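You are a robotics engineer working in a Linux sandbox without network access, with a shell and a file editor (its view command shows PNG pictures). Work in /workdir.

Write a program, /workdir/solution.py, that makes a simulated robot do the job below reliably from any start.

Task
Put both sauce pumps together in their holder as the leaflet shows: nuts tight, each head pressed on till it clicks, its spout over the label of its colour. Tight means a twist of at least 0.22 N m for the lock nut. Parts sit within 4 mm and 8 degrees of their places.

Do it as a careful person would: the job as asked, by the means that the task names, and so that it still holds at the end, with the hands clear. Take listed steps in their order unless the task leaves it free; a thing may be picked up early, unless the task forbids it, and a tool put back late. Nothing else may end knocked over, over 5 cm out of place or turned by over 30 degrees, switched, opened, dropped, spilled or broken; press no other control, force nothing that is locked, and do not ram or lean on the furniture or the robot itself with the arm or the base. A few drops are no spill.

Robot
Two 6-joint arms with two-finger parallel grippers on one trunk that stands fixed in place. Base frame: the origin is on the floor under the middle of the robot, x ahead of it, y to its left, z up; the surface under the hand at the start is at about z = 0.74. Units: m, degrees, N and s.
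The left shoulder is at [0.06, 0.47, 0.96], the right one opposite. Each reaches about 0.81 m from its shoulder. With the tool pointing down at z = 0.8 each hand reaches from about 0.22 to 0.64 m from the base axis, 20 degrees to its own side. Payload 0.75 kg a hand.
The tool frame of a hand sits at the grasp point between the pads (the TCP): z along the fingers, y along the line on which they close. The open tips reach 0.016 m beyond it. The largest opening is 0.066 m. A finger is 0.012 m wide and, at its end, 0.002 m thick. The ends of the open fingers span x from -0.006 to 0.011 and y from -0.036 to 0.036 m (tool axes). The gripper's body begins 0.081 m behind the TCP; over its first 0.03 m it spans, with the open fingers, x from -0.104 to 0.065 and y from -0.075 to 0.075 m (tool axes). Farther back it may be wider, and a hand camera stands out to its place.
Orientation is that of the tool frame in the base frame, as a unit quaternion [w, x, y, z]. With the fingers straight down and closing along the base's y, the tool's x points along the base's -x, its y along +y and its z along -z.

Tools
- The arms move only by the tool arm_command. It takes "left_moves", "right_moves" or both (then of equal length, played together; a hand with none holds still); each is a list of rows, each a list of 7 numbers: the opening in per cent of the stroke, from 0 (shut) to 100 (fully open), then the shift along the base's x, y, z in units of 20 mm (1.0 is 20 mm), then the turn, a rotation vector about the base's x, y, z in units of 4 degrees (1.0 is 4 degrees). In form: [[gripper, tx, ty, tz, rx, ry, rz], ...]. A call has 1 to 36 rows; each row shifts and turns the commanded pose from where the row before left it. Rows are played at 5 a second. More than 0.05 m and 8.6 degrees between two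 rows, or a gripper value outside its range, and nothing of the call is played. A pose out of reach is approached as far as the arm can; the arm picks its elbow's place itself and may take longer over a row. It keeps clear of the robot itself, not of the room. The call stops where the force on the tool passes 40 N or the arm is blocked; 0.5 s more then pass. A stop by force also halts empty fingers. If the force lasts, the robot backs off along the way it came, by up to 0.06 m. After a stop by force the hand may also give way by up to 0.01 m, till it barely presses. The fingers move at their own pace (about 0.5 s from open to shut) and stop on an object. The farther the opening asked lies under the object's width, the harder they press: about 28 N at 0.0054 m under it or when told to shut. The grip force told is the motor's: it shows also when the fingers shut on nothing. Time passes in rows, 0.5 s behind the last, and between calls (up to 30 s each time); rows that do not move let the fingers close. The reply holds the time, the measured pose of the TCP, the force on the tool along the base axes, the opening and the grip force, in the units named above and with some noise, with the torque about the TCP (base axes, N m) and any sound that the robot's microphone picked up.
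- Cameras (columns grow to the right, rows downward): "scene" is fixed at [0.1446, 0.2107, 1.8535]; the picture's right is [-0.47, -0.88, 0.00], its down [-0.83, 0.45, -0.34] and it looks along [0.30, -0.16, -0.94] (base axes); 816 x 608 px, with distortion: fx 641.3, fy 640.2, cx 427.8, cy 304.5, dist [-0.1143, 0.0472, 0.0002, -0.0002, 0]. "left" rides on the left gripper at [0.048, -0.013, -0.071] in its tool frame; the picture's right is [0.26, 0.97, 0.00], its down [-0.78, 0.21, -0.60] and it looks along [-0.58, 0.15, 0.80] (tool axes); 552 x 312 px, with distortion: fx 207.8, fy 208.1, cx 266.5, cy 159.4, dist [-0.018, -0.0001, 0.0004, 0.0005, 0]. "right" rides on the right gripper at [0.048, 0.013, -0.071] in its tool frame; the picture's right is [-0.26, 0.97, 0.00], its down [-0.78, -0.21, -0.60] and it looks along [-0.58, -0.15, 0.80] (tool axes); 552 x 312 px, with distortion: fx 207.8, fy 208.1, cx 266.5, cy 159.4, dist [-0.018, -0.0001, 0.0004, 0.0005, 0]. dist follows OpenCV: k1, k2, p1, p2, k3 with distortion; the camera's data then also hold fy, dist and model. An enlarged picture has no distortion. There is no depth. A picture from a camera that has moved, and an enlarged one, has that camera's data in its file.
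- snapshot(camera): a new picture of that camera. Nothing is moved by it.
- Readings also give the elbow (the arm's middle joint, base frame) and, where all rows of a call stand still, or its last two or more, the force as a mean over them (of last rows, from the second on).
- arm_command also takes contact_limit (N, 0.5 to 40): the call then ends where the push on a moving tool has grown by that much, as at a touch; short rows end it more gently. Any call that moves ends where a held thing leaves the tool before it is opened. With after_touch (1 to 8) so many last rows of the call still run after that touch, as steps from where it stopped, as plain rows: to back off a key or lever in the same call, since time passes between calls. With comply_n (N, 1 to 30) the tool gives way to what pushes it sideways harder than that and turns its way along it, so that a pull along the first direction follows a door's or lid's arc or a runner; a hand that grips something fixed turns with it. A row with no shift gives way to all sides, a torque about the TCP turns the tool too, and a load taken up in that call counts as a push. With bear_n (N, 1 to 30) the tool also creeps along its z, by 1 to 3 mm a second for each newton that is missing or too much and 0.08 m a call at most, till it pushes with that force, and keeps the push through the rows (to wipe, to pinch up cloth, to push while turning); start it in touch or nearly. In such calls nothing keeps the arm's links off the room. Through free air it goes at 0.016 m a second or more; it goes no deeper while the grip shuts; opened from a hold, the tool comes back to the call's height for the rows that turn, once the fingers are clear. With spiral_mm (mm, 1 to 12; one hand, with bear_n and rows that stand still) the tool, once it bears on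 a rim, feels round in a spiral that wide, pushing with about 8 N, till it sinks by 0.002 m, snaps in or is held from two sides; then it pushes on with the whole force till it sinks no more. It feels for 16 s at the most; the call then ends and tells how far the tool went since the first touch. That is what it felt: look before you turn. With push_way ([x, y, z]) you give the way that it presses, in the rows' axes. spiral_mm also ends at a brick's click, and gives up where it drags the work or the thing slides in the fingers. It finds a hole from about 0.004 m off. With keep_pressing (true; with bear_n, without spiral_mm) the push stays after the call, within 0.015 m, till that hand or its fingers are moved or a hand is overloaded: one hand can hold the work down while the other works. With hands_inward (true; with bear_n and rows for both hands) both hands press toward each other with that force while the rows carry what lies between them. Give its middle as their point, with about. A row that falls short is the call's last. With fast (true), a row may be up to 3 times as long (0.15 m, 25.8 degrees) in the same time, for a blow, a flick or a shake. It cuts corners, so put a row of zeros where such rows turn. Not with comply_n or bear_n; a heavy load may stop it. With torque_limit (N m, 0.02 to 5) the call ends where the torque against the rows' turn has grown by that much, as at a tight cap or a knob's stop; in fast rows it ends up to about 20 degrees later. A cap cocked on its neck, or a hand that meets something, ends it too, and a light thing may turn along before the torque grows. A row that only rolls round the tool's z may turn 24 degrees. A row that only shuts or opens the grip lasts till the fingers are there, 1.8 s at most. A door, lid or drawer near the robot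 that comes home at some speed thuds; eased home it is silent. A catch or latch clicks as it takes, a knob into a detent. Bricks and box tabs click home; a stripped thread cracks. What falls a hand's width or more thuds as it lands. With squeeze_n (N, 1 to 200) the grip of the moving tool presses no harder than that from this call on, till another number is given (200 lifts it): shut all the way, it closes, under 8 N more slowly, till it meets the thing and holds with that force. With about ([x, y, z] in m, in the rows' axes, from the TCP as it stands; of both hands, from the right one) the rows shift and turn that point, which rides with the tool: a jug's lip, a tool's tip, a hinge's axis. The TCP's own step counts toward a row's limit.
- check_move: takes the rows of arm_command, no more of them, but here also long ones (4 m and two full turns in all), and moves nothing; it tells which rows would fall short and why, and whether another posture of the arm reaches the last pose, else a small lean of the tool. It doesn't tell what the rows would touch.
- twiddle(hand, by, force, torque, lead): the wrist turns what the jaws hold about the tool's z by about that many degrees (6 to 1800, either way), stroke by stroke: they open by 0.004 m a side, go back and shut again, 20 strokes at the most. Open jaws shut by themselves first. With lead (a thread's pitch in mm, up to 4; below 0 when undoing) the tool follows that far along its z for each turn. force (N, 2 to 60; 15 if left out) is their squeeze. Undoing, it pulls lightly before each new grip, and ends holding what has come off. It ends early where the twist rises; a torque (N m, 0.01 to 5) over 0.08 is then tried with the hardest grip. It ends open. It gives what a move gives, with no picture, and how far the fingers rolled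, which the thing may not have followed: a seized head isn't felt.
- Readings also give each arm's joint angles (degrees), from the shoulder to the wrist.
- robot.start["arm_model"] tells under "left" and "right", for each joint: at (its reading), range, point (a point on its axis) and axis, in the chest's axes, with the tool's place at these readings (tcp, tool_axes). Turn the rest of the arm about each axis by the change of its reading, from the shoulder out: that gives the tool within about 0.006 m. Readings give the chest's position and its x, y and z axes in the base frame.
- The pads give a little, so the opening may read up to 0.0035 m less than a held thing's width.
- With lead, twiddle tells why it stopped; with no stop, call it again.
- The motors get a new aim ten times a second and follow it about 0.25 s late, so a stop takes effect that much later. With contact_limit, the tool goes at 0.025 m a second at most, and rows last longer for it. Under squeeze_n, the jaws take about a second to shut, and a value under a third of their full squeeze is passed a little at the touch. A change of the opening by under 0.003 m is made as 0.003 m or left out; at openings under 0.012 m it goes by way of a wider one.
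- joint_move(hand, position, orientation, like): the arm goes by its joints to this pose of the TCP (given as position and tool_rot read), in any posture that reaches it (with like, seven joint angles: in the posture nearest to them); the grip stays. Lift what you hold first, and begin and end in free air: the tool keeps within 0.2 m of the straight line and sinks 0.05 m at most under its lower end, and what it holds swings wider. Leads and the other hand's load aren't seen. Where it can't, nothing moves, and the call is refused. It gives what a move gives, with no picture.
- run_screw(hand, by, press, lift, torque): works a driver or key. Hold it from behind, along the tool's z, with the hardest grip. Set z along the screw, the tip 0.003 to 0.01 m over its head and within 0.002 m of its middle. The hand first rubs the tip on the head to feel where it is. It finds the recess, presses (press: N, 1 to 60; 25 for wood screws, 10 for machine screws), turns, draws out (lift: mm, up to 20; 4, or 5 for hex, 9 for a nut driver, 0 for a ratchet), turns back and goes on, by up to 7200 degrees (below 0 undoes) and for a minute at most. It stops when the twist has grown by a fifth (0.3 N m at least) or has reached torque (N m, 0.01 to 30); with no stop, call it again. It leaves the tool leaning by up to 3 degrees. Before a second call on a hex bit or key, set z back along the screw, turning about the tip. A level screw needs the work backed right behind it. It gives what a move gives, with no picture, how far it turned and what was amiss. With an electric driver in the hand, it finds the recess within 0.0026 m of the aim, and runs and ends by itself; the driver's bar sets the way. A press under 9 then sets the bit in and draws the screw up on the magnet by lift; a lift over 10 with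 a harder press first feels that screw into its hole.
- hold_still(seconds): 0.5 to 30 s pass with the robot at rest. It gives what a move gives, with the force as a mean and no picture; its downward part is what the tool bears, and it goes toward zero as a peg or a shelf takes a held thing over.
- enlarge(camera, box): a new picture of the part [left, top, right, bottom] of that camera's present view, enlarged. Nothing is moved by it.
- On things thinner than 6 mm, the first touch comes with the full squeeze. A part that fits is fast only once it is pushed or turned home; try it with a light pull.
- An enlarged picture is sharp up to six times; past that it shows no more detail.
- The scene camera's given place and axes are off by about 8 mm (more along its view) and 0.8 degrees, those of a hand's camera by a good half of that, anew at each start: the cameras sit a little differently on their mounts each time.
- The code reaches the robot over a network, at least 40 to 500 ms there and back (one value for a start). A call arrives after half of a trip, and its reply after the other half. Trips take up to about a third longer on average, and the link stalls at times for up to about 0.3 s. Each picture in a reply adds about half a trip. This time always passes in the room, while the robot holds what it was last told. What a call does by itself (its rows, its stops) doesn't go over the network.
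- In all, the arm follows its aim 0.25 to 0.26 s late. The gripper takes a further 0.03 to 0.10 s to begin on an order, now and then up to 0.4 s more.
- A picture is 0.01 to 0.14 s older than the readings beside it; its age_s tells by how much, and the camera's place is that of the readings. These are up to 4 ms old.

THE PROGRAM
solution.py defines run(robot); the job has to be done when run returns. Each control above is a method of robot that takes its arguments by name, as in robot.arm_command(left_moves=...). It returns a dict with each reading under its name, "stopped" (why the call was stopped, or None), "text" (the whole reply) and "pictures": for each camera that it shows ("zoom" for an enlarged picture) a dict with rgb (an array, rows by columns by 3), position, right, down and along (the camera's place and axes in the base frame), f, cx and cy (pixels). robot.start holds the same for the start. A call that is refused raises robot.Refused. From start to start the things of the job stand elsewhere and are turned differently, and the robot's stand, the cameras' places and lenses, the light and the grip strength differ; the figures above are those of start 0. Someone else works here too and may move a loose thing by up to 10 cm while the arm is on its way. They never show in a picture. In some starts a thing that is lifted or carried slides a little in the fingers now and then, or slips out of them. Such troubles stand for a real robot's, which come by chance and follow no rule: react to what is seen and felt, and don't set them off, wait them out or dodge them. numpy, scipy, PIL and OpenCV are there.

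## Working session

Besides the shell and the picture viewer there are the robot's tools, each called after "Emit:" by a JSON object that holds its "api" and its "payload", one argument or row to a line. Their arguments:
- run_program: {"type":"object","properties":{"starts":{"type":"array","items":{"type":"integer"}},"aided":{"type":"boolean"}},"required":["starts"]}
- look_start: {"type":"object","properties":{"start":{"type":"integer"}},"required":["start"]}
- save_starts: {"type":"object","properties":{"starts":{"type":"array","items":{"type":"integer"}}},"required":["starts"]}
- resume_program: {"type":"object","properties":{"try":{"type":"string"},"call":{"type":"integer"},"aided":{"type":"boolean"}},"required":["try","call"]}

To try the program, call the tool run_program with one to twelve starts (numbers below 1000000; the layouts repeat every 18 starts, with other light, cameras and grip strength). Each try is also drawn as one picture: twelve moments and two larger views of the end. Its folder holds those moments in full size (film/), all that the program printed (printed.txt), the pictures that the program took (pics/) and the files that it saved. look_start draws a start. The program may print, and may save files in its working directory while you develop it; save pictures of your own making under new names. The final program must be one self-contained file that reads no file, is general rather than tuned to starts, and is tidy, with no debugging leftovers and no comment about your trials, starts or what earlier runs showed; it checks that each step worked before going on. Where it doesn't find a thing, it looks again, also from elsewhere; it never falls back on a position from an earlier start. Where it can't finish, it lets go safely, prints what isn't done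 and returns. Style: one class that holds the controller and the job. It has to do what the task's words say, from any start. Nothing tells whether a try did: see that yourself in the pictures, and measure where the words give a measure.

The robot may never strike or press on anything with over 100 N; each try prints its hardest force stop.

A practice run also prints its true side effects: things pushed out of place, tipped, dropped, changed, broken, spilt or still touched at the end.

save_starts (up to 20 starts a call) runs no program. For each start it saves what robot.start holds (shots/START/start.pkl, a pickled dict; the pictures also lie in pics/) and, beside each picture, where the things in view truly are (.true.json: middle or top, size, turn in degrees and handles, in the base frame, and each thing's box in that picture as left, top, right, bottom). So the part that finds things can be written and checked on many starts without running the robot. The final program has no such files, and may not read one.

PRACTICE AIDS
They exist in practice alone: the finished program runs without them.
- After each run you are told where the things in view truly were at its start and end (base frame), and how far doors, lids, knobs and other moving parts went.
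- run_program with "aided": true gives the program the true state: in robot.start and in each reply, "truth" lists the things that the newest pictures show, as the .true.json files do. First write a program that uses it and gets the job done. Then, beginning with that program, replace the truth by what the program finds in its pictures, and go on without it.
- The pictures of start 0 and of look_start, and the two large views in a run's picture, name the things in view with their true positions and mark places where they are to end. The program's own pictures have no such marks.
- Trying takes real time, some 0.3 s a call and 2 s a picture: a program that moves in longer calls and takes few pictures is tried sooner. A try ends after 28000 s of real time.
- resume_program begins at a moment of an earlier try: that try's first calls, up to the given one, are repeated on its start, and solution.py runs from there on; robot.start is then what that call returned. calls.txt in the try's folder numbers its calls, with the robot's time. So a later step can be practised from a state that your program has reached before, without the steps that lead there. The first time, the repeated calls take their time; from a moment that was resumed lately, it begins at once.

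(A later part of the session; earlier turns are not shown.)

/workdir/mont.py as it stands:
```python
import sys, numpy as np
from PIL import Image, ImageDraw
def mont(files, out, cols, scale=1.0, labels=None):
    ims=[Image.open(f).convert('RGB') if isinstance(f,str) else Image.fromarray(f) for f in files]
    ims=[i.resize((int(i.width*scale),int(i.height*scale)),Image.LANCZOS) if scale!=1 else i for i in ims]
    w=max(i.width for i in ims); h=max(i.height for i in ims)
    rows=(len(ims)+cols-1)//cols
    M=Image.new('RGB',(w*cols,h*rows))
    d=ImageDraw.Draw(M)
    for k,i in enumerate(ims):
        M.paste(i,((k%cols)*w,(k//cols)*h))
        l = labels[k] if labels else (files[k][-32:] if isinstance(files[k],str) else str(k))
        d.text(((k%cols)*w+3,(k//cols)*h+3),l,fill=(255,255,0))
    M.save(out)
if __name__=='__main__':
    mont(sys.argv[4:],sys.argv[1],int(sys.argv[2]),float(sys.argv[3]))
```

Emit:
{"api": "run_program", "payload": {
  "starts": [27000,27004,27006,27008,27013,27017,36002,36005,36011,36016],
  "aided": false
}}

```text
start 27000: the program ran to its end; ended at 1655 s after 749 calls; force stops 0; side effects: none; picture: runs/047_start27000/film.png
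truly, at the start (base frame, m): sauce pump holder middle [0.422, 0.013, 0.787], turned 85.0 degrees; square sauce jar middle [0.562, 0.402, 0.8], turned 143.0 degrees; jar cover middle [0.388, 0.397, 0.76], turned -92.0 degrees; pump barrel middle [0.535, -0.191, 0.808], turned -90.0 degrees; pump plunger middle [0.535, -0.326, 0.795], turned -90.0 degrees; return spring middle [0.46, -0.191, 0.775], turned -90.0 degrees; valve ball middle [0.39, -0.191, 0.753], turned -90.0 degrees; square sauce jar middle [0.533, 0.255, 0.8], turned -92.0 degrees; jar cover middle [0.368, 0.261, 0.76], turned 179.0 degrees; pump barrel middle [0.535, -0.256, 0.808], turned -90.0 degrees; pump plunger middle [0.572, -0.416, 0.795], turned -75.0 degrees; return spring middle [0.46, -0.256, 0.775], turned -90.0 degrees; valve ball middle [0.39, -0.256, 0.753], turned -90.0 degrees; lock nut middle [0.45, -0.313, 0.757], turned -90.0 degrees; red pump head middle [0.338, -0.321, 0.758], turned -90.0 degrees; lock nut middle [0.45, -0.391, 0.757], turned -90.0 degrees
truly, at the end (base frame, m): sauce pump holder middle [0.422, 0.013, 0.787], turned 85.0 degrees; square sauce jar middle [0.39, -0.044, 0.807], turned 83.0 degrees; jar cover middle [0.402, 0.076, 0.868], turned -98.0 degrees; pump plunger middle [0.39, -0.045, 0.906], turned 31.0 degrees; return spring middle [0.391, -0.044, 0.826], turned -72.0 degrees; valve ball middle [0.39, -0.044, 0.779], turned -50.0 degrees; portion collar middle [0.402, 0.076, 0.906], turned -49.0 degrees; square sauce jar middle [0.402, 0.075, 0.807], turned -97.0 degrees; jar cover middle [0.39, -0.044, 0.868], turned 172.0 degrees; pump plunger middle [0.402, 0.076, 0.906], turned 91.0 degrees; return spring middle [0.402, 0.076, 0.826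], turned -93.0 degrees; valve ball middle [0.402, 0.076, 0.779], turned -77.0 degrees; portion collar middle [0.39, -0.045, 0.906], turned -17.0 degrees; lock nut middle [0.39, -0.044, 0.886], turned -97.0 degrees; red pump head middle [0.425, -0.049, 0.956], turned 83.0 degrees; lock nut middle [0.402, 0.076, 0.886], turned -100.0 degrees
Setting in the spring: the spring caught on the barrel.
The nut of the yellow pump is tight; it bore a twist of 0.56 N m.
The nut of the red pump is tight; it bore a twist of 0.35 N m.
Both pumps are put together.

start 27004: the program ran to its end; ended at 1706 s after 789 calls; force stops 0; side effects: none; picture: runs/047_start27004/film.png
truly, at the start (base frame, m): sauce pump holder middle [0.466, 0.058, 0.787], turned -21.0 degrees; square sauce jar middle [0.575, 0.45, 0.8], turned -17.0 degrees; jar cover middle [0.426, 0.441, 0.76], turned -92.0 degrees; pump barrel middle [0.585, -0.141, 0.808], turned -90.0 degrees; pump plunger middle [0.618, -0.4, 0.79], turned -179.0 degrees; return spring middle [0.51, -0.141, 0.775], turned -90.0 degrees; valve ball middle [0.44, -0.141, 0.753], turned -90.0 degrees; portion collar middle [0.365, -0.141, 0.752], turned -90.0 degrees; square sauce jar middle [0.599, 0.32, 0.8], turned -105.0 degrees; jar cover middle [0.457, 0.298, 0.76], turned 117.0 degrees; pump barrel middle [0.585, -0.206, 0.808], turned -90.0 degrees; pump plunger middle [0.516, -0.421, 0.79], turned -77.0 degrees; return spring middle [0.51, -0.206, 0.775], turned -90.0 degrees; valve ball middle [0.44, -0.206, 0.753], turned -90.0 degrees; portion collar middle [0.365, -0.206, 0.752], turned -90.0 degrees; lock nut middle [0.5, -0.263, 0.757], turned -90.0 degrees
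truly, at the end (base frame, m): sauce pump holder middle [0.437, 0.045, 0.787], turned -20.0 degrees; square sauce jar middle [0.503, 0.049, 0.807], turned -22.0 degrees; jar cover middle [0.389, 0.091, 0.868], turned -113.0 degrees; pump plunger middle [0.389, 0.09, 0.906], turned -141.0 degrees; valve ball middle [0.389, 0.09, 0.779], turned -55.0 degrees; portion collar middle [0.502, 0.049, 0.906], turned -126.0 degrees; square sauce jar middle [0.389, 0.091, 0.807], turned -111.0 degrees; jar cover middle [0.503, 0.049, 0.868], turned 66.0 degrees; pump plunger middle [0.503, 0.049, 0.906], turned -42.0 degrees; valve ball middle [0.503, 0.049, 0.779], turned -57.0 degrees; portion collar middle [0.389, 0.09, 0.906], turned -32.0 degrees; lock nut middle [0.389, 0.091, 0.886], turned -41.0 degrees; red pump head middle [0.376, 0.057, 0.956], turned -22.0 degrees; lock nut middle [0.503, 0.049, 0.886], turned -115.0 degrees; yellow pump head middle [0.489, 0.017, 0.957], turned -23.0 degrees; sauce jar tray middle [0.499, 0.37, 0.746], turned -92.0 degrees
Setting in the cover: the cover is not where it was.
Setting in the cover: the cover caught on the jar.
The nut of the yellow pump is tight; it bore a twist of 0.59 N m.
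The nut of the red pump is tight; it bore a twist of 0.36 N m.
Both pumps are put together.

start 27006: the program ran to its end; ended at 1891 s after 727 calls; force stops 0; side effects: none; picture: runs/047_start27006/film.png
truly, at the start (base frame, m): sauce pump holder middle [0.401, -0.01, 0.787], turned -167.0 degrees; square sauce jar middle [0.53, 0.39, 0.8], turned 65.0 degrees; jar cover middle [0.353, 0.396, 0.76], turned -175.0 degrees; pump barrel middle [0.535, -0.191, 0.808], turned -90.0 degrees; pump plunger middle [0.535, -0.326, 0.795], turned -90.0 degrees; return spring middle [0.46, -0.191, 0.775], turned -90.0 degrees; valve ball middle [0.39, -0.191, 0.753], turned -90.0 degrees; portion collar middle [0.315, -0.191, 0.752], turned -90.0 degrees; square sauce jar middle [0.522, 0.258, 0.8], turned -85.0 degrees; jar cover middle [0.336, 0.248, 0.76], turned 111.0 degrees; pump barrel middle [0.535, -0.256, 0.808], turned -90.0 degrees; pump plunger middle [0.517, -0.369, 0.795], turned 146.0 degrees; return spring middle [0.46, -0.256, 0.775], turned -90.0 degrees; valve ball middle [0.39, -0.256, 0.753], turned -90.0 degrees; portion collar middle [0.315, -0.256, 0.752], turned -90.0 degrees; lock nut middle [0.45, -0.313, 0.757], turned -90.0 degrees
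truly, at the end (base frame, m): sauce pump holder middle [0.401, -0.01, 0.787], turned -167.0 degrees; square sauce jar middle [0.466, -0.022, 0.807], turned 12.0 degrees; jar cover middle [0.466, -0.022, 0.868], turned -169.0 degrees; pump barrel middle [0.349, -0.051, 0.831], turned -69.0 degrees; pump plunger middle [0.349, -0.051, 0.906], turned 5.0 degrees; return spring middle [0.349, -0.051, 0.826], turned -76.0 degrees; valve ball middle [0.349, -0.051, 0.779], turned -48.0 degrees; portion collar middle [0.466, -0.022, 0.906], turned -114.0 degrees; square sauce jar middle [0.349, -0.051, 0.807], turned -168.0 degrees; jar cover middle [0.349, -0.051, 0.868], turned 101.0 degrees; pump barrel middle [0.466, -0.022, 0.831], turned -100.0 degrees; pump plunger middle [0.466, -0.023, 0.906], turned 55.0 degrees; return spring middle [0.467, -0.023, 0.826], turned -105.0 degrees; valve ball middle [0.466, -0.022, 0.779], turned 2.0 degrees; portion collar middle [0.349, -0.051, 0.906], turned -38.0 degrees; lock nut middle [0.349, -0.051, 0.886], turned -139.0 degrees
Setting in the jar: the jar caught on the holder.
Setting in the cover: the cover did not come to rest in its place.
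The nut of the red pump is tight; it bore a twist of 0.57 N m.
The nut of the yellow pump is tight; it bore a twist of 0.61 N m.
Both pumps are put together.

start 27008: the program ran to its end; ended at 2088 s after 802 calls; force stops 3, the hardest at 43 N; side effects: none; picture: runs/047_start27008/film.png
truly, at the start (base frame, m): sauce pump holder middle [0.453, 0.017, 0.787], turned 107.0 degrees; square sauce jar middle [0.54, 0.415, 0.8], turned -157.0 degrees; jar cover middle [0.403, 0.424, 0.76], turned -95.0 degrees; pump barrel middle [0.535, -0.191, 0.808], turned -90.0 degrees; pump plunger middle [0.476, -0.482, 0.79], turned -144.0 degrees; return spring middle [0.46, -0.191, 0.775], turned -90.0 degrees; valve ball middle [0.39, -0.191, 0.753], turned -90.0 degrees; portion collar middle [0.315, -0.191, 0.752], turned -90.0 degrees; square sauce jar middle [0.54, 0.276, 0.8], turned -95.0 degrees; jar cover middle [0.391, 0.289, 0.76], turned -95.0 degrees; pump barrel middle [0.535, -0.256, 0.808], turned -90.0 degrees; pump plunger middle [0.557, -0.409, 0.795], turned 45.0 degrees; return spring middle [0.46, -0.256, 0.775], turned -90.0 degrees; valve ball middle [0.39, -0.256, 0.753], turned -90.0 degrees; portion collar middle [0.315, -0.256, 0.752], turned -90.0 degrees; lock nut middle [0.45, -0.313, 0.757], turned -90.0 degrees
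truly, at the end (base frame, m): sauce pump holder middle [0.454, 0.017, 0.787], turned 107.0 degrees; square sauce jar middle [0.411, 0.065, 0.807], turned 107.0 degrees; jar cover middle [0.411, 0.065, 0.868], turned -164.0 degrees; pump barrel middle [0.448, -0.048, 0.831], turned -77.0 degrees; pump plunger middle [0.448, -0.049, 0.906], turned -1.0 degrees; return spring middle [0.412, 0.065, 0.826], turned -96.0 degrees; valve ball middle [0.448, -0.048, 0.779], turned 3.0 degrees; portion collar middle [0.411, 0.065, 0.906], turned -42.0 degrees; square sauce jar middle [0.447, -0.049, 0.807], turned -164.0 degrees; jar cover middle [0.448, -0.049, 0.868], turned -164.0 degrees; pump barrel middle [0.411, 0.065, 0.831], turned -83.0 degrees; pump plunger middle [0.411, 0.065, 0.906], turned -96.0 degrees; return spring middle [0.449, -0.048, 0.826], turned -82.0 degrees; valve ball middle [0.411, 0.065, 0.779], turned -44.0 degrees; portion collar middle [0.448, -0.048, 0.906], turned -122.0 degrees; lock nut middle [0.448, -0.049, 0.886], turned -107.0 degrees
Setting in the cover: the left hand met something.
Setting in the cover: the left hand met something.
The nut of the yellow pump is tight; it bore a twist of 0.58 N m.
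The nut of the red pump is tight; it bore a twist of 0.65 N m.
Setting in the yellow head: the yellow head caught on the plunger.
Both pumps are put together.

start 27013: the program ran to its end; ended at 1555 s after 706 calls; force stops 0; side effects: none; picture: runs/047_start27013/film.png
truly, at the start (base frame, m): sauce pump holder middle [0.472, -0.049, 0.787], turned 84.0 degrees; square sauce jar middle [0.549, 0.363, 0.8], turned -87.0 degrees; jar cover middle [0.399, 0.356, 0.76], turned -87.0 degrees; pump barrel middle [0.535, -0.241, 0.808], turned -90.0 degrees; pump plunger middle [0.568, -0.427, 0.795], turned 22.0 degrees; return spring middle [0.46, -0.241, 0.775], turned -90.0 degrees; valve ball middle [0.39, -0.241, 0.753], turned -90.0 degrees; portion collar middle [0.315, -0.241, 0.752], turned -90.0 degrees; square sauce jar middle [0.545, 0.245, 0.8], turned -10.0 degrees; jar cover middle [0.374, 0.222, 0.76], turned 18.0 degrees; pump barrel middle [0.535, -0.306, 0.808], turned -90.0 degrees; pump plunger middle [0.496, -0.523, 0.79], turned -19.0 degrees; return spring middle [0.46, -0.306, 0.775], turned -90.0 degrees; valve ball middle [0.39, -0.306, 0.753], turned -90.0 degrees; portion collar middle [0.315, -0.306, 0.752], turned -90.0 degrees; lock nut middle [0.45, -0.363, 0.757], turned -90.0 degrees
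truly, at the end (base frame, m): sauce pump holder middle [0.472, -0.049, 0.787], turned 84.0 degrees; square sauce jar middle [0.451, 0.012, 0.807], turned -97.0 degrees; jar cover middle [0.44, -0.107, 0.868], turned 172.0 degrees; pump plunger middle [0.451, 0.012, 0.906], turned 24.0 degrees; return spring middle [0.44, -0.107, 0.826], turned -67.0 degrees; valve ball middle [0.44, -0.108, 0.779], turned -46.0 degrees; portion collar middle [0.451, 0.012, 0.906], turned -48.0 degrees; square sauce jar middle [0.44, -0.107, 0.807], turned -97.0 degrees; jar cover middle [0.451, 0.012, 0.868], turned -8.0 degrees; pump barrel middle [0.451, 0.012, 0.831], turned -83.0 degrees; pump plunger middle [0.44, -0.108, 0.906], turned 110.0 degrees; return spring middle [0.452, 0.011, 0.826], turned -83.0 degrees; valve ball middle [0.451, 0.012, 0.779], turned 123.0 degrees; portion collar middle [0.44, -0.107, 0.906], turned -35.0 degrees; lock nut middle [0.44, -0.107, 0.886], turned -41.0 degrees; red pump head middle [0.475, -0.112, 0.957], turned 83.0 degrees
The nut of the yellow pump is tight; it bore a twist of 0.64 N m.
The nut of the red pump is tight; it bore a twist of 0.47 N m.
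Both pumps are put together.

start 27017: the program ran to its end; ended at 1990 s after 806 calls; force stops 0; side effects: none; picture: runs/047_start27017/film.png
truly, at the start (base frame, m): sauce pump holder middle [0.48, 0.096, 0.787], turned 6.0 degrees; square sauce jar middle [0.59, 0.49, 0.8], turned 171.0 degrees; jar cover middle [0.392, 0.477, 0.76], turned 107.0 degrees; pump barrel middle [0.574, -0.143, 0.808], turned -91.0 degrees; pump plunger middle [0.571, -0.278, 0.795], turned -91.0 degrees; return spring middle [0.499, -0.141, 0.775], turned -91.0 degrees; valve ball middle [0.429, -0.139, 0.753], turned -91.0 degrees; portion collar middle [0.354, -0.138, 0.752], turned -91.0 degrees; square sauce jar middle [0.533, 0.327, 0.8], turned -26.0 degrees; jar cover middle [0.402, 0.335, 0.76], turned -91.0 degrees; pump barrel middle [0.573, -0.208, 0.808], turned -91.0 degrees; pump plunger middle [0.576, -0.371, 0.795], turned 110.0 degrees; return spring middle [0.498, -0.206, 0.775], turned -91.0 degrees; valve ball middle [0.428, -0.204, 0.753], turned -91.0 degrees; portion collar middle [0.353, -0.203, 0.752], turned -91.0 degrees; lock nut middle [0.486, -0.263, 0.757], turned -91.0 degrees
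truly, at the end (base frame, m): sauce pump holder middle [0.469, 0.074, 0.787], turned -3.0 degrees; square sauce jar middle [0.41, 0.104, 0.807], turned 85.0 degrees; jar cover middle [0.41, 0.104, 0.868], turned -6.0 degrees; pump barrel middle [0.41, 0.103, 0.831], turned -65.0 degrees; pump plunger middle [0.528, 0.099, 0.906], turned 133.0 degrees; valve ball middle [0.41, 0.103, 0.779], turned -9.0 degrees; portion collar middle [0.528, 0.099, 0.906], turned -125.0 degrees; square sauce jar middle [0.529, 0.098, 0.807], turned -93.0 degrees; jar cover middle [0.529, 0.099, 0.868], turned -94.0 degrees; pump barrel middle [0.528, 0.099, 0.831], turned -93.0 degrees; valve ball middle [0.528, 0.099, 0.779], turned -66.0 degrees; portion collar middle [0.41, 0.104, 0.906], turned -47.0 degrees; lock nut middle [0.41, 0.104, 0.886], turned -60.0 degrees; red pump head middle [0.407, 0.069, 0.957], turned -4.0 degrees; lock nut middle [0.529, 0.099, 0.886], turned -104.0 degrees; yellow pump head middle [0.525, 0.064, 0.957], turned -5.0 degrees
The nut of the yellow pump is tight; it bore a twist of 0.53 N m.
The nut of the red pump is tight; it bore a twist of 0.62 N m.
Both pumps are put together.

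start 36002: the program ran to its end; ended at 2112 s after 853 calls; force stops 0; side effects: none; picture: runs/047_start36002/film.png
truly, at the start (base frame, m): sauce pump holder middle [0.395, -0.002, 0.787], turned -6.0 degrees; square sauce jar middle [0.53, 0.386, 0.8], turned -99.0 degrees; jar cover middle [0.363, 0.398, 0.76], turned -101.0 degrees; pump barrel middle [0.519, -0.193, 0.808], turned -88.0 degrees; pump plunger middle [0.55, -0.362, 0.795], turned -166.0 degrees; return spring middle [0.444, -0.196, 0.775], turned -88.0 degrees; valve ball middle [0.374, -0.198, 0.753], turned -88.0 degrees; portion collar middle [0.299, -0.201, 0.752], turned -88.0 degrees; square sauce jar middle [0.51, 0.252, 0.8], turned -99.0 degrees; jar cover middle [0.361, 0.274, 0.76], turned -99.0 degrees; pump barrel middle [0.521, -0.258, 0.808], turned -88.0 degrees; pump plunger middle [0.543, -0.42, 0.795], turned -32.0 degrees; return spring middle [0.446, -0.261, 0.775], turned -88.0 degrees; valve ball middle [0.376, -0.263, 0.753], turned -88.0 degrees; portion collar middle [0.301, -0.266, 0.752], turned -88.0 degrees; lock nut middle [0.438, -0.318, 0.757], turned -88.0 degrees
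truly, at the end (base frame, m): sauce pump holder middle [0.396, -0.002, 0.787], turned -6.0 degrees; square sauce jar middle [0.458, 0.018, 0.807], turned -98.0 degrees; jar cover middle [0.458, 0.018, 0.868], turned -99.0 degrees; pump plunger middle [0.458, 0.018, 0.906], turned 103.0 degrees; return spring middle [0.34, 0.03, 0.826], turned -54.0 degrees; valve ball middle [0.458, 0.018, 0.779], turned -88.0 degrees; portion collar middle [0.458, 0.017, 0.906], turned -46.0 degrees; square sauce jar middle [0.339, 0.031, 0.807], turned 172.0 degrees; jar cover middle [0.339, 0.031, 0.868], turned -99.0 degrees; pump barrel middle [0.458, 0.018, 0.831], turned -87.0 degrees; pump plunger middle [0.339, 0.031, 0.906], turned 22.0 degrees; return spring middle [0.459, 0.017, 0.826], turned -93.0 degrees; valve ball middle [0.339, 0.031, 0.779], turned -28.0 degrees; portion collar middle [0.339, 0.031, 0.906], turned -24.0 degrees; lock nut middle [0.339, 0.031, 0.886], turned -88.0 degrees; red pump head middle [0.335, -0.005, 0.956], turned -8.0 degrees
Setting in the jar: the jar is not where it was.
Setting in the spring: the spring is not where it was.
The nut of the yellow pump is tight; it bore a twist of 0.50 N m.
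The nut of the red pump is tight; it bore a twist of 0.54 N m.
Both pumps are put together.

start 36005: the program ran to its end; ended at 2156 s after 832 calls; force stops 6, the hardest at 51 N; side effects: none; picture: runs/047_start36005/film.png
truly, at the start (base frame, m): sauce pump holder middle [0.452, 0.016, 0.787], turned -90.0 degrees; square sauce jar middle [0.467, 0.401, 0.8], turned -90.0 degrees; jar cover middle [0.34, 0.431, 0.76], turned -29.0 degrees; pump barrel middle [0.535, -0.189, 0.808], turned -89.0 degrees; pump plunger middle [0.521, -0.36, 0.795], turned -27.0 degrees; return spring middle [0.46, -0.19, 0.775], turned -89.0 degrees; valve ball middle [0.39, -0.192, 0.753], turned -89.0 degrees; portion collar middle [0.315, -0.193, 0.752], turned -89.0 degrees; square sauce jar middle [0.511, 0.289, 0.8], turned -90.0 degrees; jar cover middle [0.361, 0.29, 0.76], turned -90.0 degrees; pump barrel middle [0.537, -0.254, 0.808], turned -89.0 degrees; pump plunger middle [0.498, -0.486, 0.79], turned 132.0 degrees; return spring middle [0.462, -0.255, 0.775], turned -89.0 degrees; valve ball middle [0.392, -0.257, 0.753], turned -89.0 degrees; portion collar middle [0.317, -0.258, 0.752], turned -89.0 degrees; lock nut middle [0.453, -0.312, 0.757], turned -89.0 degrees
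truly, at the end (base frame, m): sauce pump holder middle [0.452, 0.016, 0.787], turned -90.0 degrees; square sauce jar middle [0.479, 0.075, 0.807], turned -92.0 degrees; jar cover middle [0.479, 0.075, 0.868], turned -3.0 degrees; pump barrel middle [0.478, -0.044, 0.831], turned -71.0 degrees; pump plunger middle [0.479, 0.074, 0.906], turned -40.0 degrees; return spring middle [0.479, 0.074, 0.826], turned -42.0 degrees; valve ball middle [0.478, -0.044, 0.779], turned -104.0 degrees; portion collar middle [0.479, 0.074, 0.906], turned -149.0 degrees; square sauce jar middle [0.478, -0.044, 0.807], turned 178.0 degrees; jar cover middle [0.478, -0.044, 0.868], turned -93.0 degrees; pump plunger middle [0.479, -0.044, 0.906], turned -160.0 degrees; return spring middle [0.479, -0.044, 0.826], turned -79.0 degrees; valve ball middle [0.479, 0.074, 0.779], turned 33.0 degrees; portion collar middle [0.478, -0.044, 0.906], turned -40.0 degrees; lock nut middle [0.479, 0.075, 0.886], turned -44.0 degrees; red pump head middle [0.444, 0.076, 0.957], turned -92.0 degrees
Setting in the spring: the spring slipped out of the fingers.
The nut of the red pump is tight; it bore a twist of 0.38 N m.
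The nut of the yellow pump is tight; it bore a twist of 0.36 N m.
Setting in the yellow head: the right hand met something.
Setting in the yellow head: the right hand met something.
Setting in the yellow head: the right hand met something.
Setting in the yellow head: the right hand met something.
Setting in the yellow head: the right hand met something.
Setting in the yellow head: the right hand met something.
Both pumps are put together.

start 36011: the program ran to its end; ended at 2229 s after 899 calls; force stops 0; side effects: none; picture: runs/047_start36011/film.png
truly, at the start (base frame, m): sauce pump holder middle [0.502, 0.069, 0.787], turned -88.0 degrees; square sauce jar middle [0.506, 0.494, 0.8], turned 54.0 degrees; jar cover middle [0.377, 0.458, 0.76], turned -94.0 degrees; pump barrel middle [0.585, -0.141, 0.808], turned -90.0 degrees; pump plunger middle [0.556, -0.284, 0.795], turned 41.0 degrees; return spring middle [0.51, -0.141, 0.775], turned -90.0 degrees; valve ball middle [0.44, -0.141, 0.753], turned -90.0 degrees; portion collar middle [0.365, -0.141, 0.752], turned -90.0 degrees; square sauce jar middle [0.586, 0.35, 0.8], turned -133.0 degrees; jar cover middle [0.42, 0.341, 0.76], turned -85.0 degrees; pump barrel middle [0.585, -0.206, 0.808], turned -90.0 degrees; pump plunger middle [0.611, -0.415, 0.79], turned -63.0 degrees; return spring middle [0.51, -0.206, 0.775], turned -90.0 degrees; valve ball middle [0.44, -0.206, 0.753], turned -90.0 degrees; portion collar middle [0.365, -0.206, 0.752], turned -90.0 degrees; lock nut middle [0.5, -0.263, 0.757], turned -90.0 degrees
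truly, at the end (base frame, m): sauce pump holder middle [0.49, 0.06, 0.787], turned -106.0 degrees; square sauce jar middle [0.533, 0.11, 0.807], turned -18.0 degrees; jar cover middle [0.533, 0.111, 0.868], turned 160.0 degrees; portion collar middle [0.534, 0.111, 0.906], turned -127.0 degrees; square sauce jar middle [0.498, -0.005, 0.807], turned 162.0 degrees; jar cover middle [0.498, -0.004, 0.868], turned -109.0 degrees; pump barrel middle [0.533, 0.111, 0.831], turned -103.0 degrees; pump plunger middle [0.497, -0.005, 0.906], turned 74.0 degrees; portion collar middle [0.498, -0.005, 0.906], turned -114.0 degrees; lock nut middle [0.498, -0.004, 0.886], turned -103.0 degrees; red pump head middle [0.5, 0.121, 0.957], turned -107.0 degrees; lock nut middle [0.533, 0.111, 0.886], turned -105.0 degrees; yellow pump head middle [0.464, 0.004, 0.957], turned -105.0 degrees; sauce jar tray middle [0.489, 0.415, 0.746], turned -85.0 degrees; sauce pump tray middle [0.475, -0.241, 0.752], turned -90.0 degrees
Setting in the jar: the jar caught on the holder.
The nut of the red pump is tight; it bore a twist of 0.51 N m.
The nut of the yellow pump is tight; it bore a twist of 0.38 N m.
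Both pumps are put together.

start 36016: the program ran to its end; ended at 1676 s after 716 calls; force stops 0; side effects: none; picture: runs/047_start36016/film.png
truly, at the start (base frame, m): sauce pump holder middle [0.38, 0.01, 0.787], turned -26.0 degrees; square sauce jar middle [0.527, 0.421, 0.8], turned -98.0 degrees; jar cover middle [0.384, 0.437, 0.76], turned -10.0 degrees; pump barrel middle [0.535, -0.191, 0.808], turned -90.0 degrees; pump plunger middle [0.574, -0.468, 0.79], turned 83.0 degrees; return spring middle [0.46, -0.191, 0.775], turned -90.0 degrees; valve ball middle [0.39, -0.191, 0.753], turned -90.0 degrees; portion collar middle [0.315, -0.191, 0.752], turned -90.0 degrees; square sauce jar middle [0.474, 0.272, 0.8], turned -117.0 degrees; jar cover middle [0.323, 0.297, 0.76], turned -6.0 degrees; pump barrel middle [0.535, -0.256, 0.808], turned -90.0 degrees; pump plunger middle [0.535, -0.391, 0.795], turned -90.0 degrees; return spring middle [0.46, -0.256, 0.775], turned -90.0 degrees; valve ball middle [0.39, -0.256, 0.753], turned -90.0 degrees; portion collar middle [0.315, -0.256, 0.752], turned -90.0 degrees; lock nut middle [0.45, -0.313, 0.757], turned -90.0 degrees
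truly, at the end (base frame, m): sauce pump holder middle [0.38, 0.01, 0.787], turned -26.0 degrees; square sauce jar middle [0.338, 0.06, 0.807], turned -117.0 degrees; jar cover middle [0.446, 0.008, 0.868], turned -29.0 degrees; pump plunger middle [0.446, 0.008, 0.906], turned 10.0 degrees; return spring middle [0.338, 0.06, 0.826], turned -57.0 degrees; valve ball middle [0.337, 0.06, 0.779], turned -36.0 degrees; portion collar middle [0.446, 0.008, 0.906], turned -117.0 degrees; square sauce jar middle [0.446, 0.008, 0.807], turned -117.0 degrees; jar cover middle [0.338, 0.06, 0.868], turned -28.0 degrees; pump plunger middle [0.337, 0.06, 0.906], turned -49.0 degrees; return spring middle [0.446, 0.007, 0.826], turned -98.0 degrees; valve ball middle [0.446, 0.008, 0.779], turned -50.0 degrees; portion collar middle [0.338, 0.06, 0.906], turned -105.0 degrees; lock nut middle [0.338, 0.06, 0.886], turned -90.0 degrees; red pump head middle [0.321, 0.029, 0.956], turned -27.0 degrees; lock nut middle [0.446, 0.008, 0.886], turned -91.0 degrees
Setting in the jar: the jar caught on the holder.
The nut of the yellow pump is tight; it bore a twist of 0.37 N m.
The nut of the red pump is tight; it bore a twist of 0.45 N m.
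Both pumps are put together.
```

```bash
cd /workdir; md5sum solution.py old/solution_047.py runs/047_start27000/solution.py; python3 ends.py 047 0.7; cat ends.py; ls runs/047_start36005 runs/047_start36005/film; python3 -c "
from PIL import Image; print(Image.open('v/a.png').size)"
```

```text
70dcc101a3e85260b9b62a9e8a3647db  solution.py
70dcc101a3e85260b9b62a9e8a3647db  old/solution_047.py
70dcc101a3e85260b9b62a9e8a3647db  runs/047_start27000/solution.py
(400, 640, 3)
import sys,glob
from PIL import Image
import numpy as np
from mont import mont
ds=sorted(glob.glob('runs/%s_*'%sys.argv[1]))
fs=[sorted(glob.glob(d+'/film/*.png'))[-1] for d in ds]
ims=[]
for f in fs:
    a=np.array(Image.open(f).convert('RGB')); ims.append(a)
print(ims[0].shape)
mont(ims,'v/a.png',3,float(sys.argv[2]),[d[5:] for d in ds])
runs/047_start36005:
calls.txt
film
film.png
pics
printed.txt
solution.py

runs/047_start36005/film:
00_0s.png
01_55s.png
02_141s.png
03_211s.png
04_337s.png
05_520s.png
06_796s.png
07_1036s.png
08_1276s.png
09_1494s.png
10_1839s.png
11_2156s.png
(1344, 1120)
```

View /workdir/v/a.png

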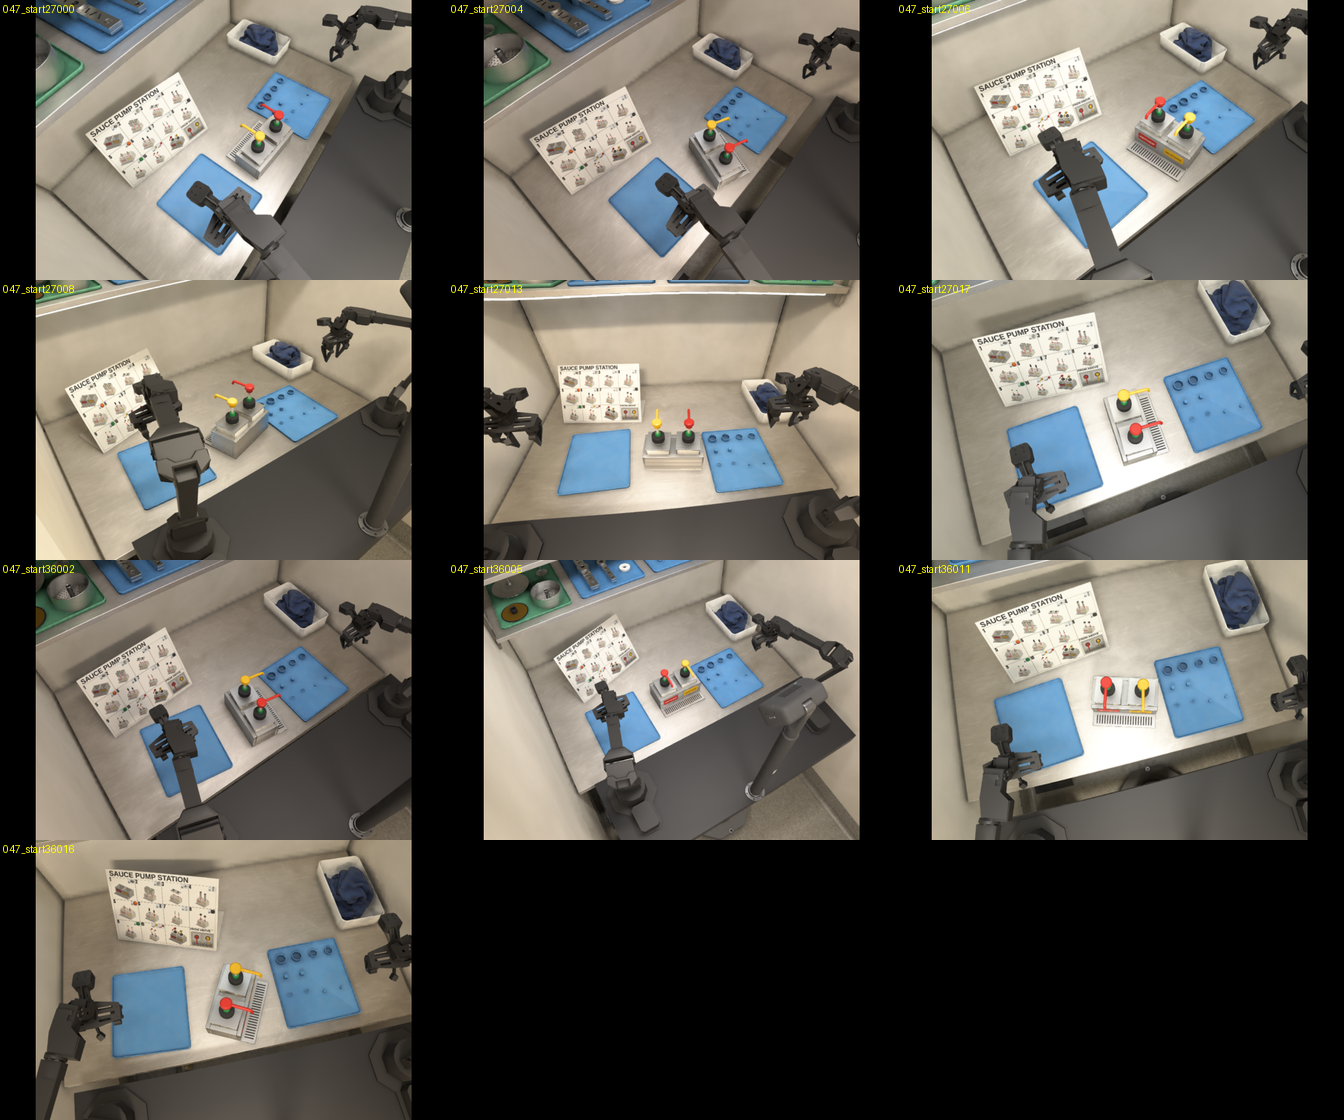

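View /workdir/runs/047_start36005/film.png

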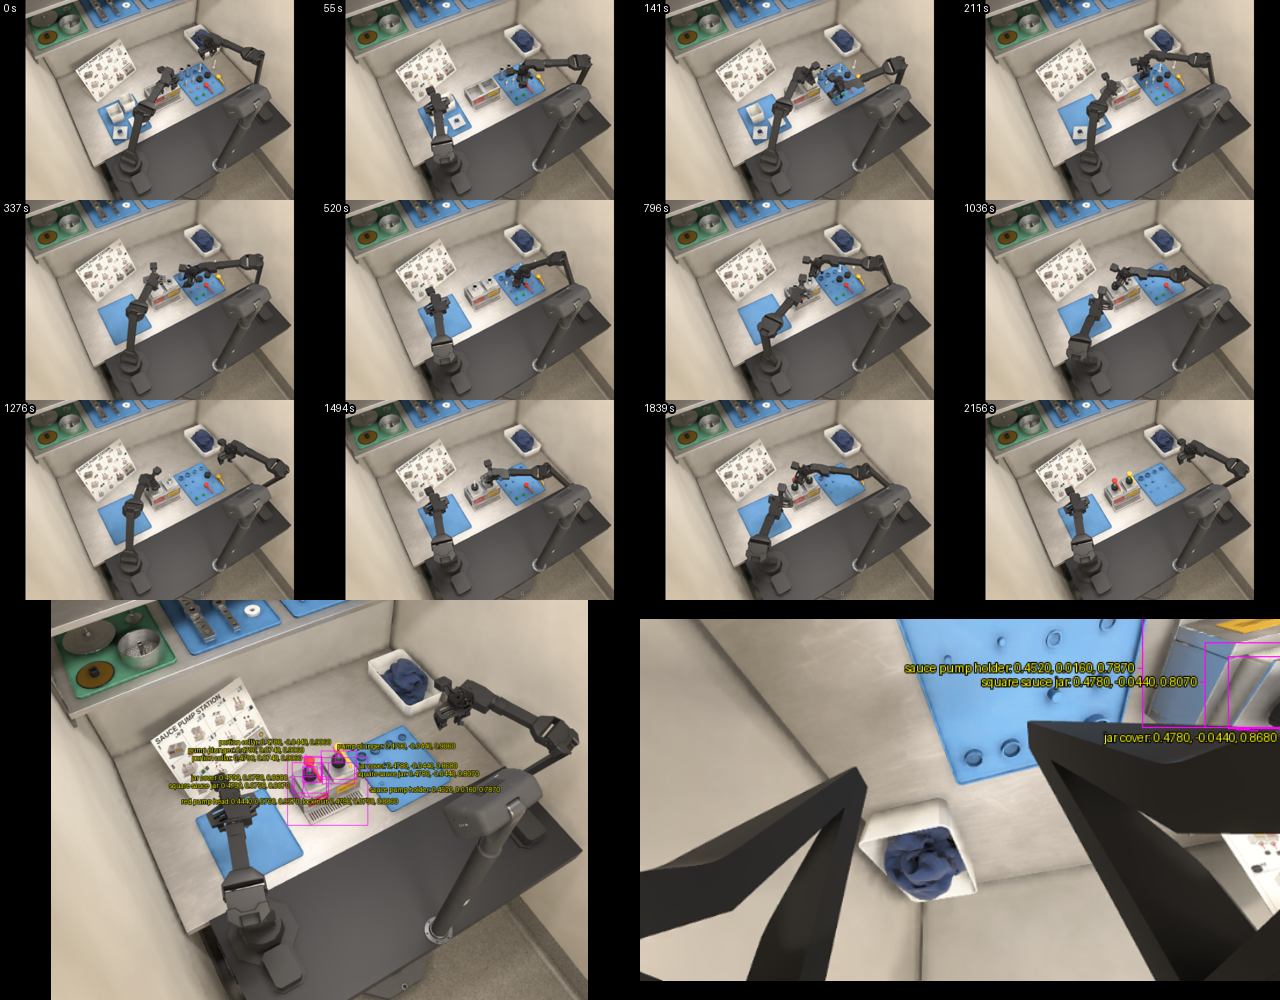

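```bash
cd /workdir; python3 -c "
from PIL import Image; print(Image.open('runs/047_start36005/film.png').size)"; ls runs/047_start36005/pics | tail -5
```

```text
(1280, 1000)
888_zoom.png
891_zoom.json
891_zoom.png
892_zoom.json
892_zoom.png
```

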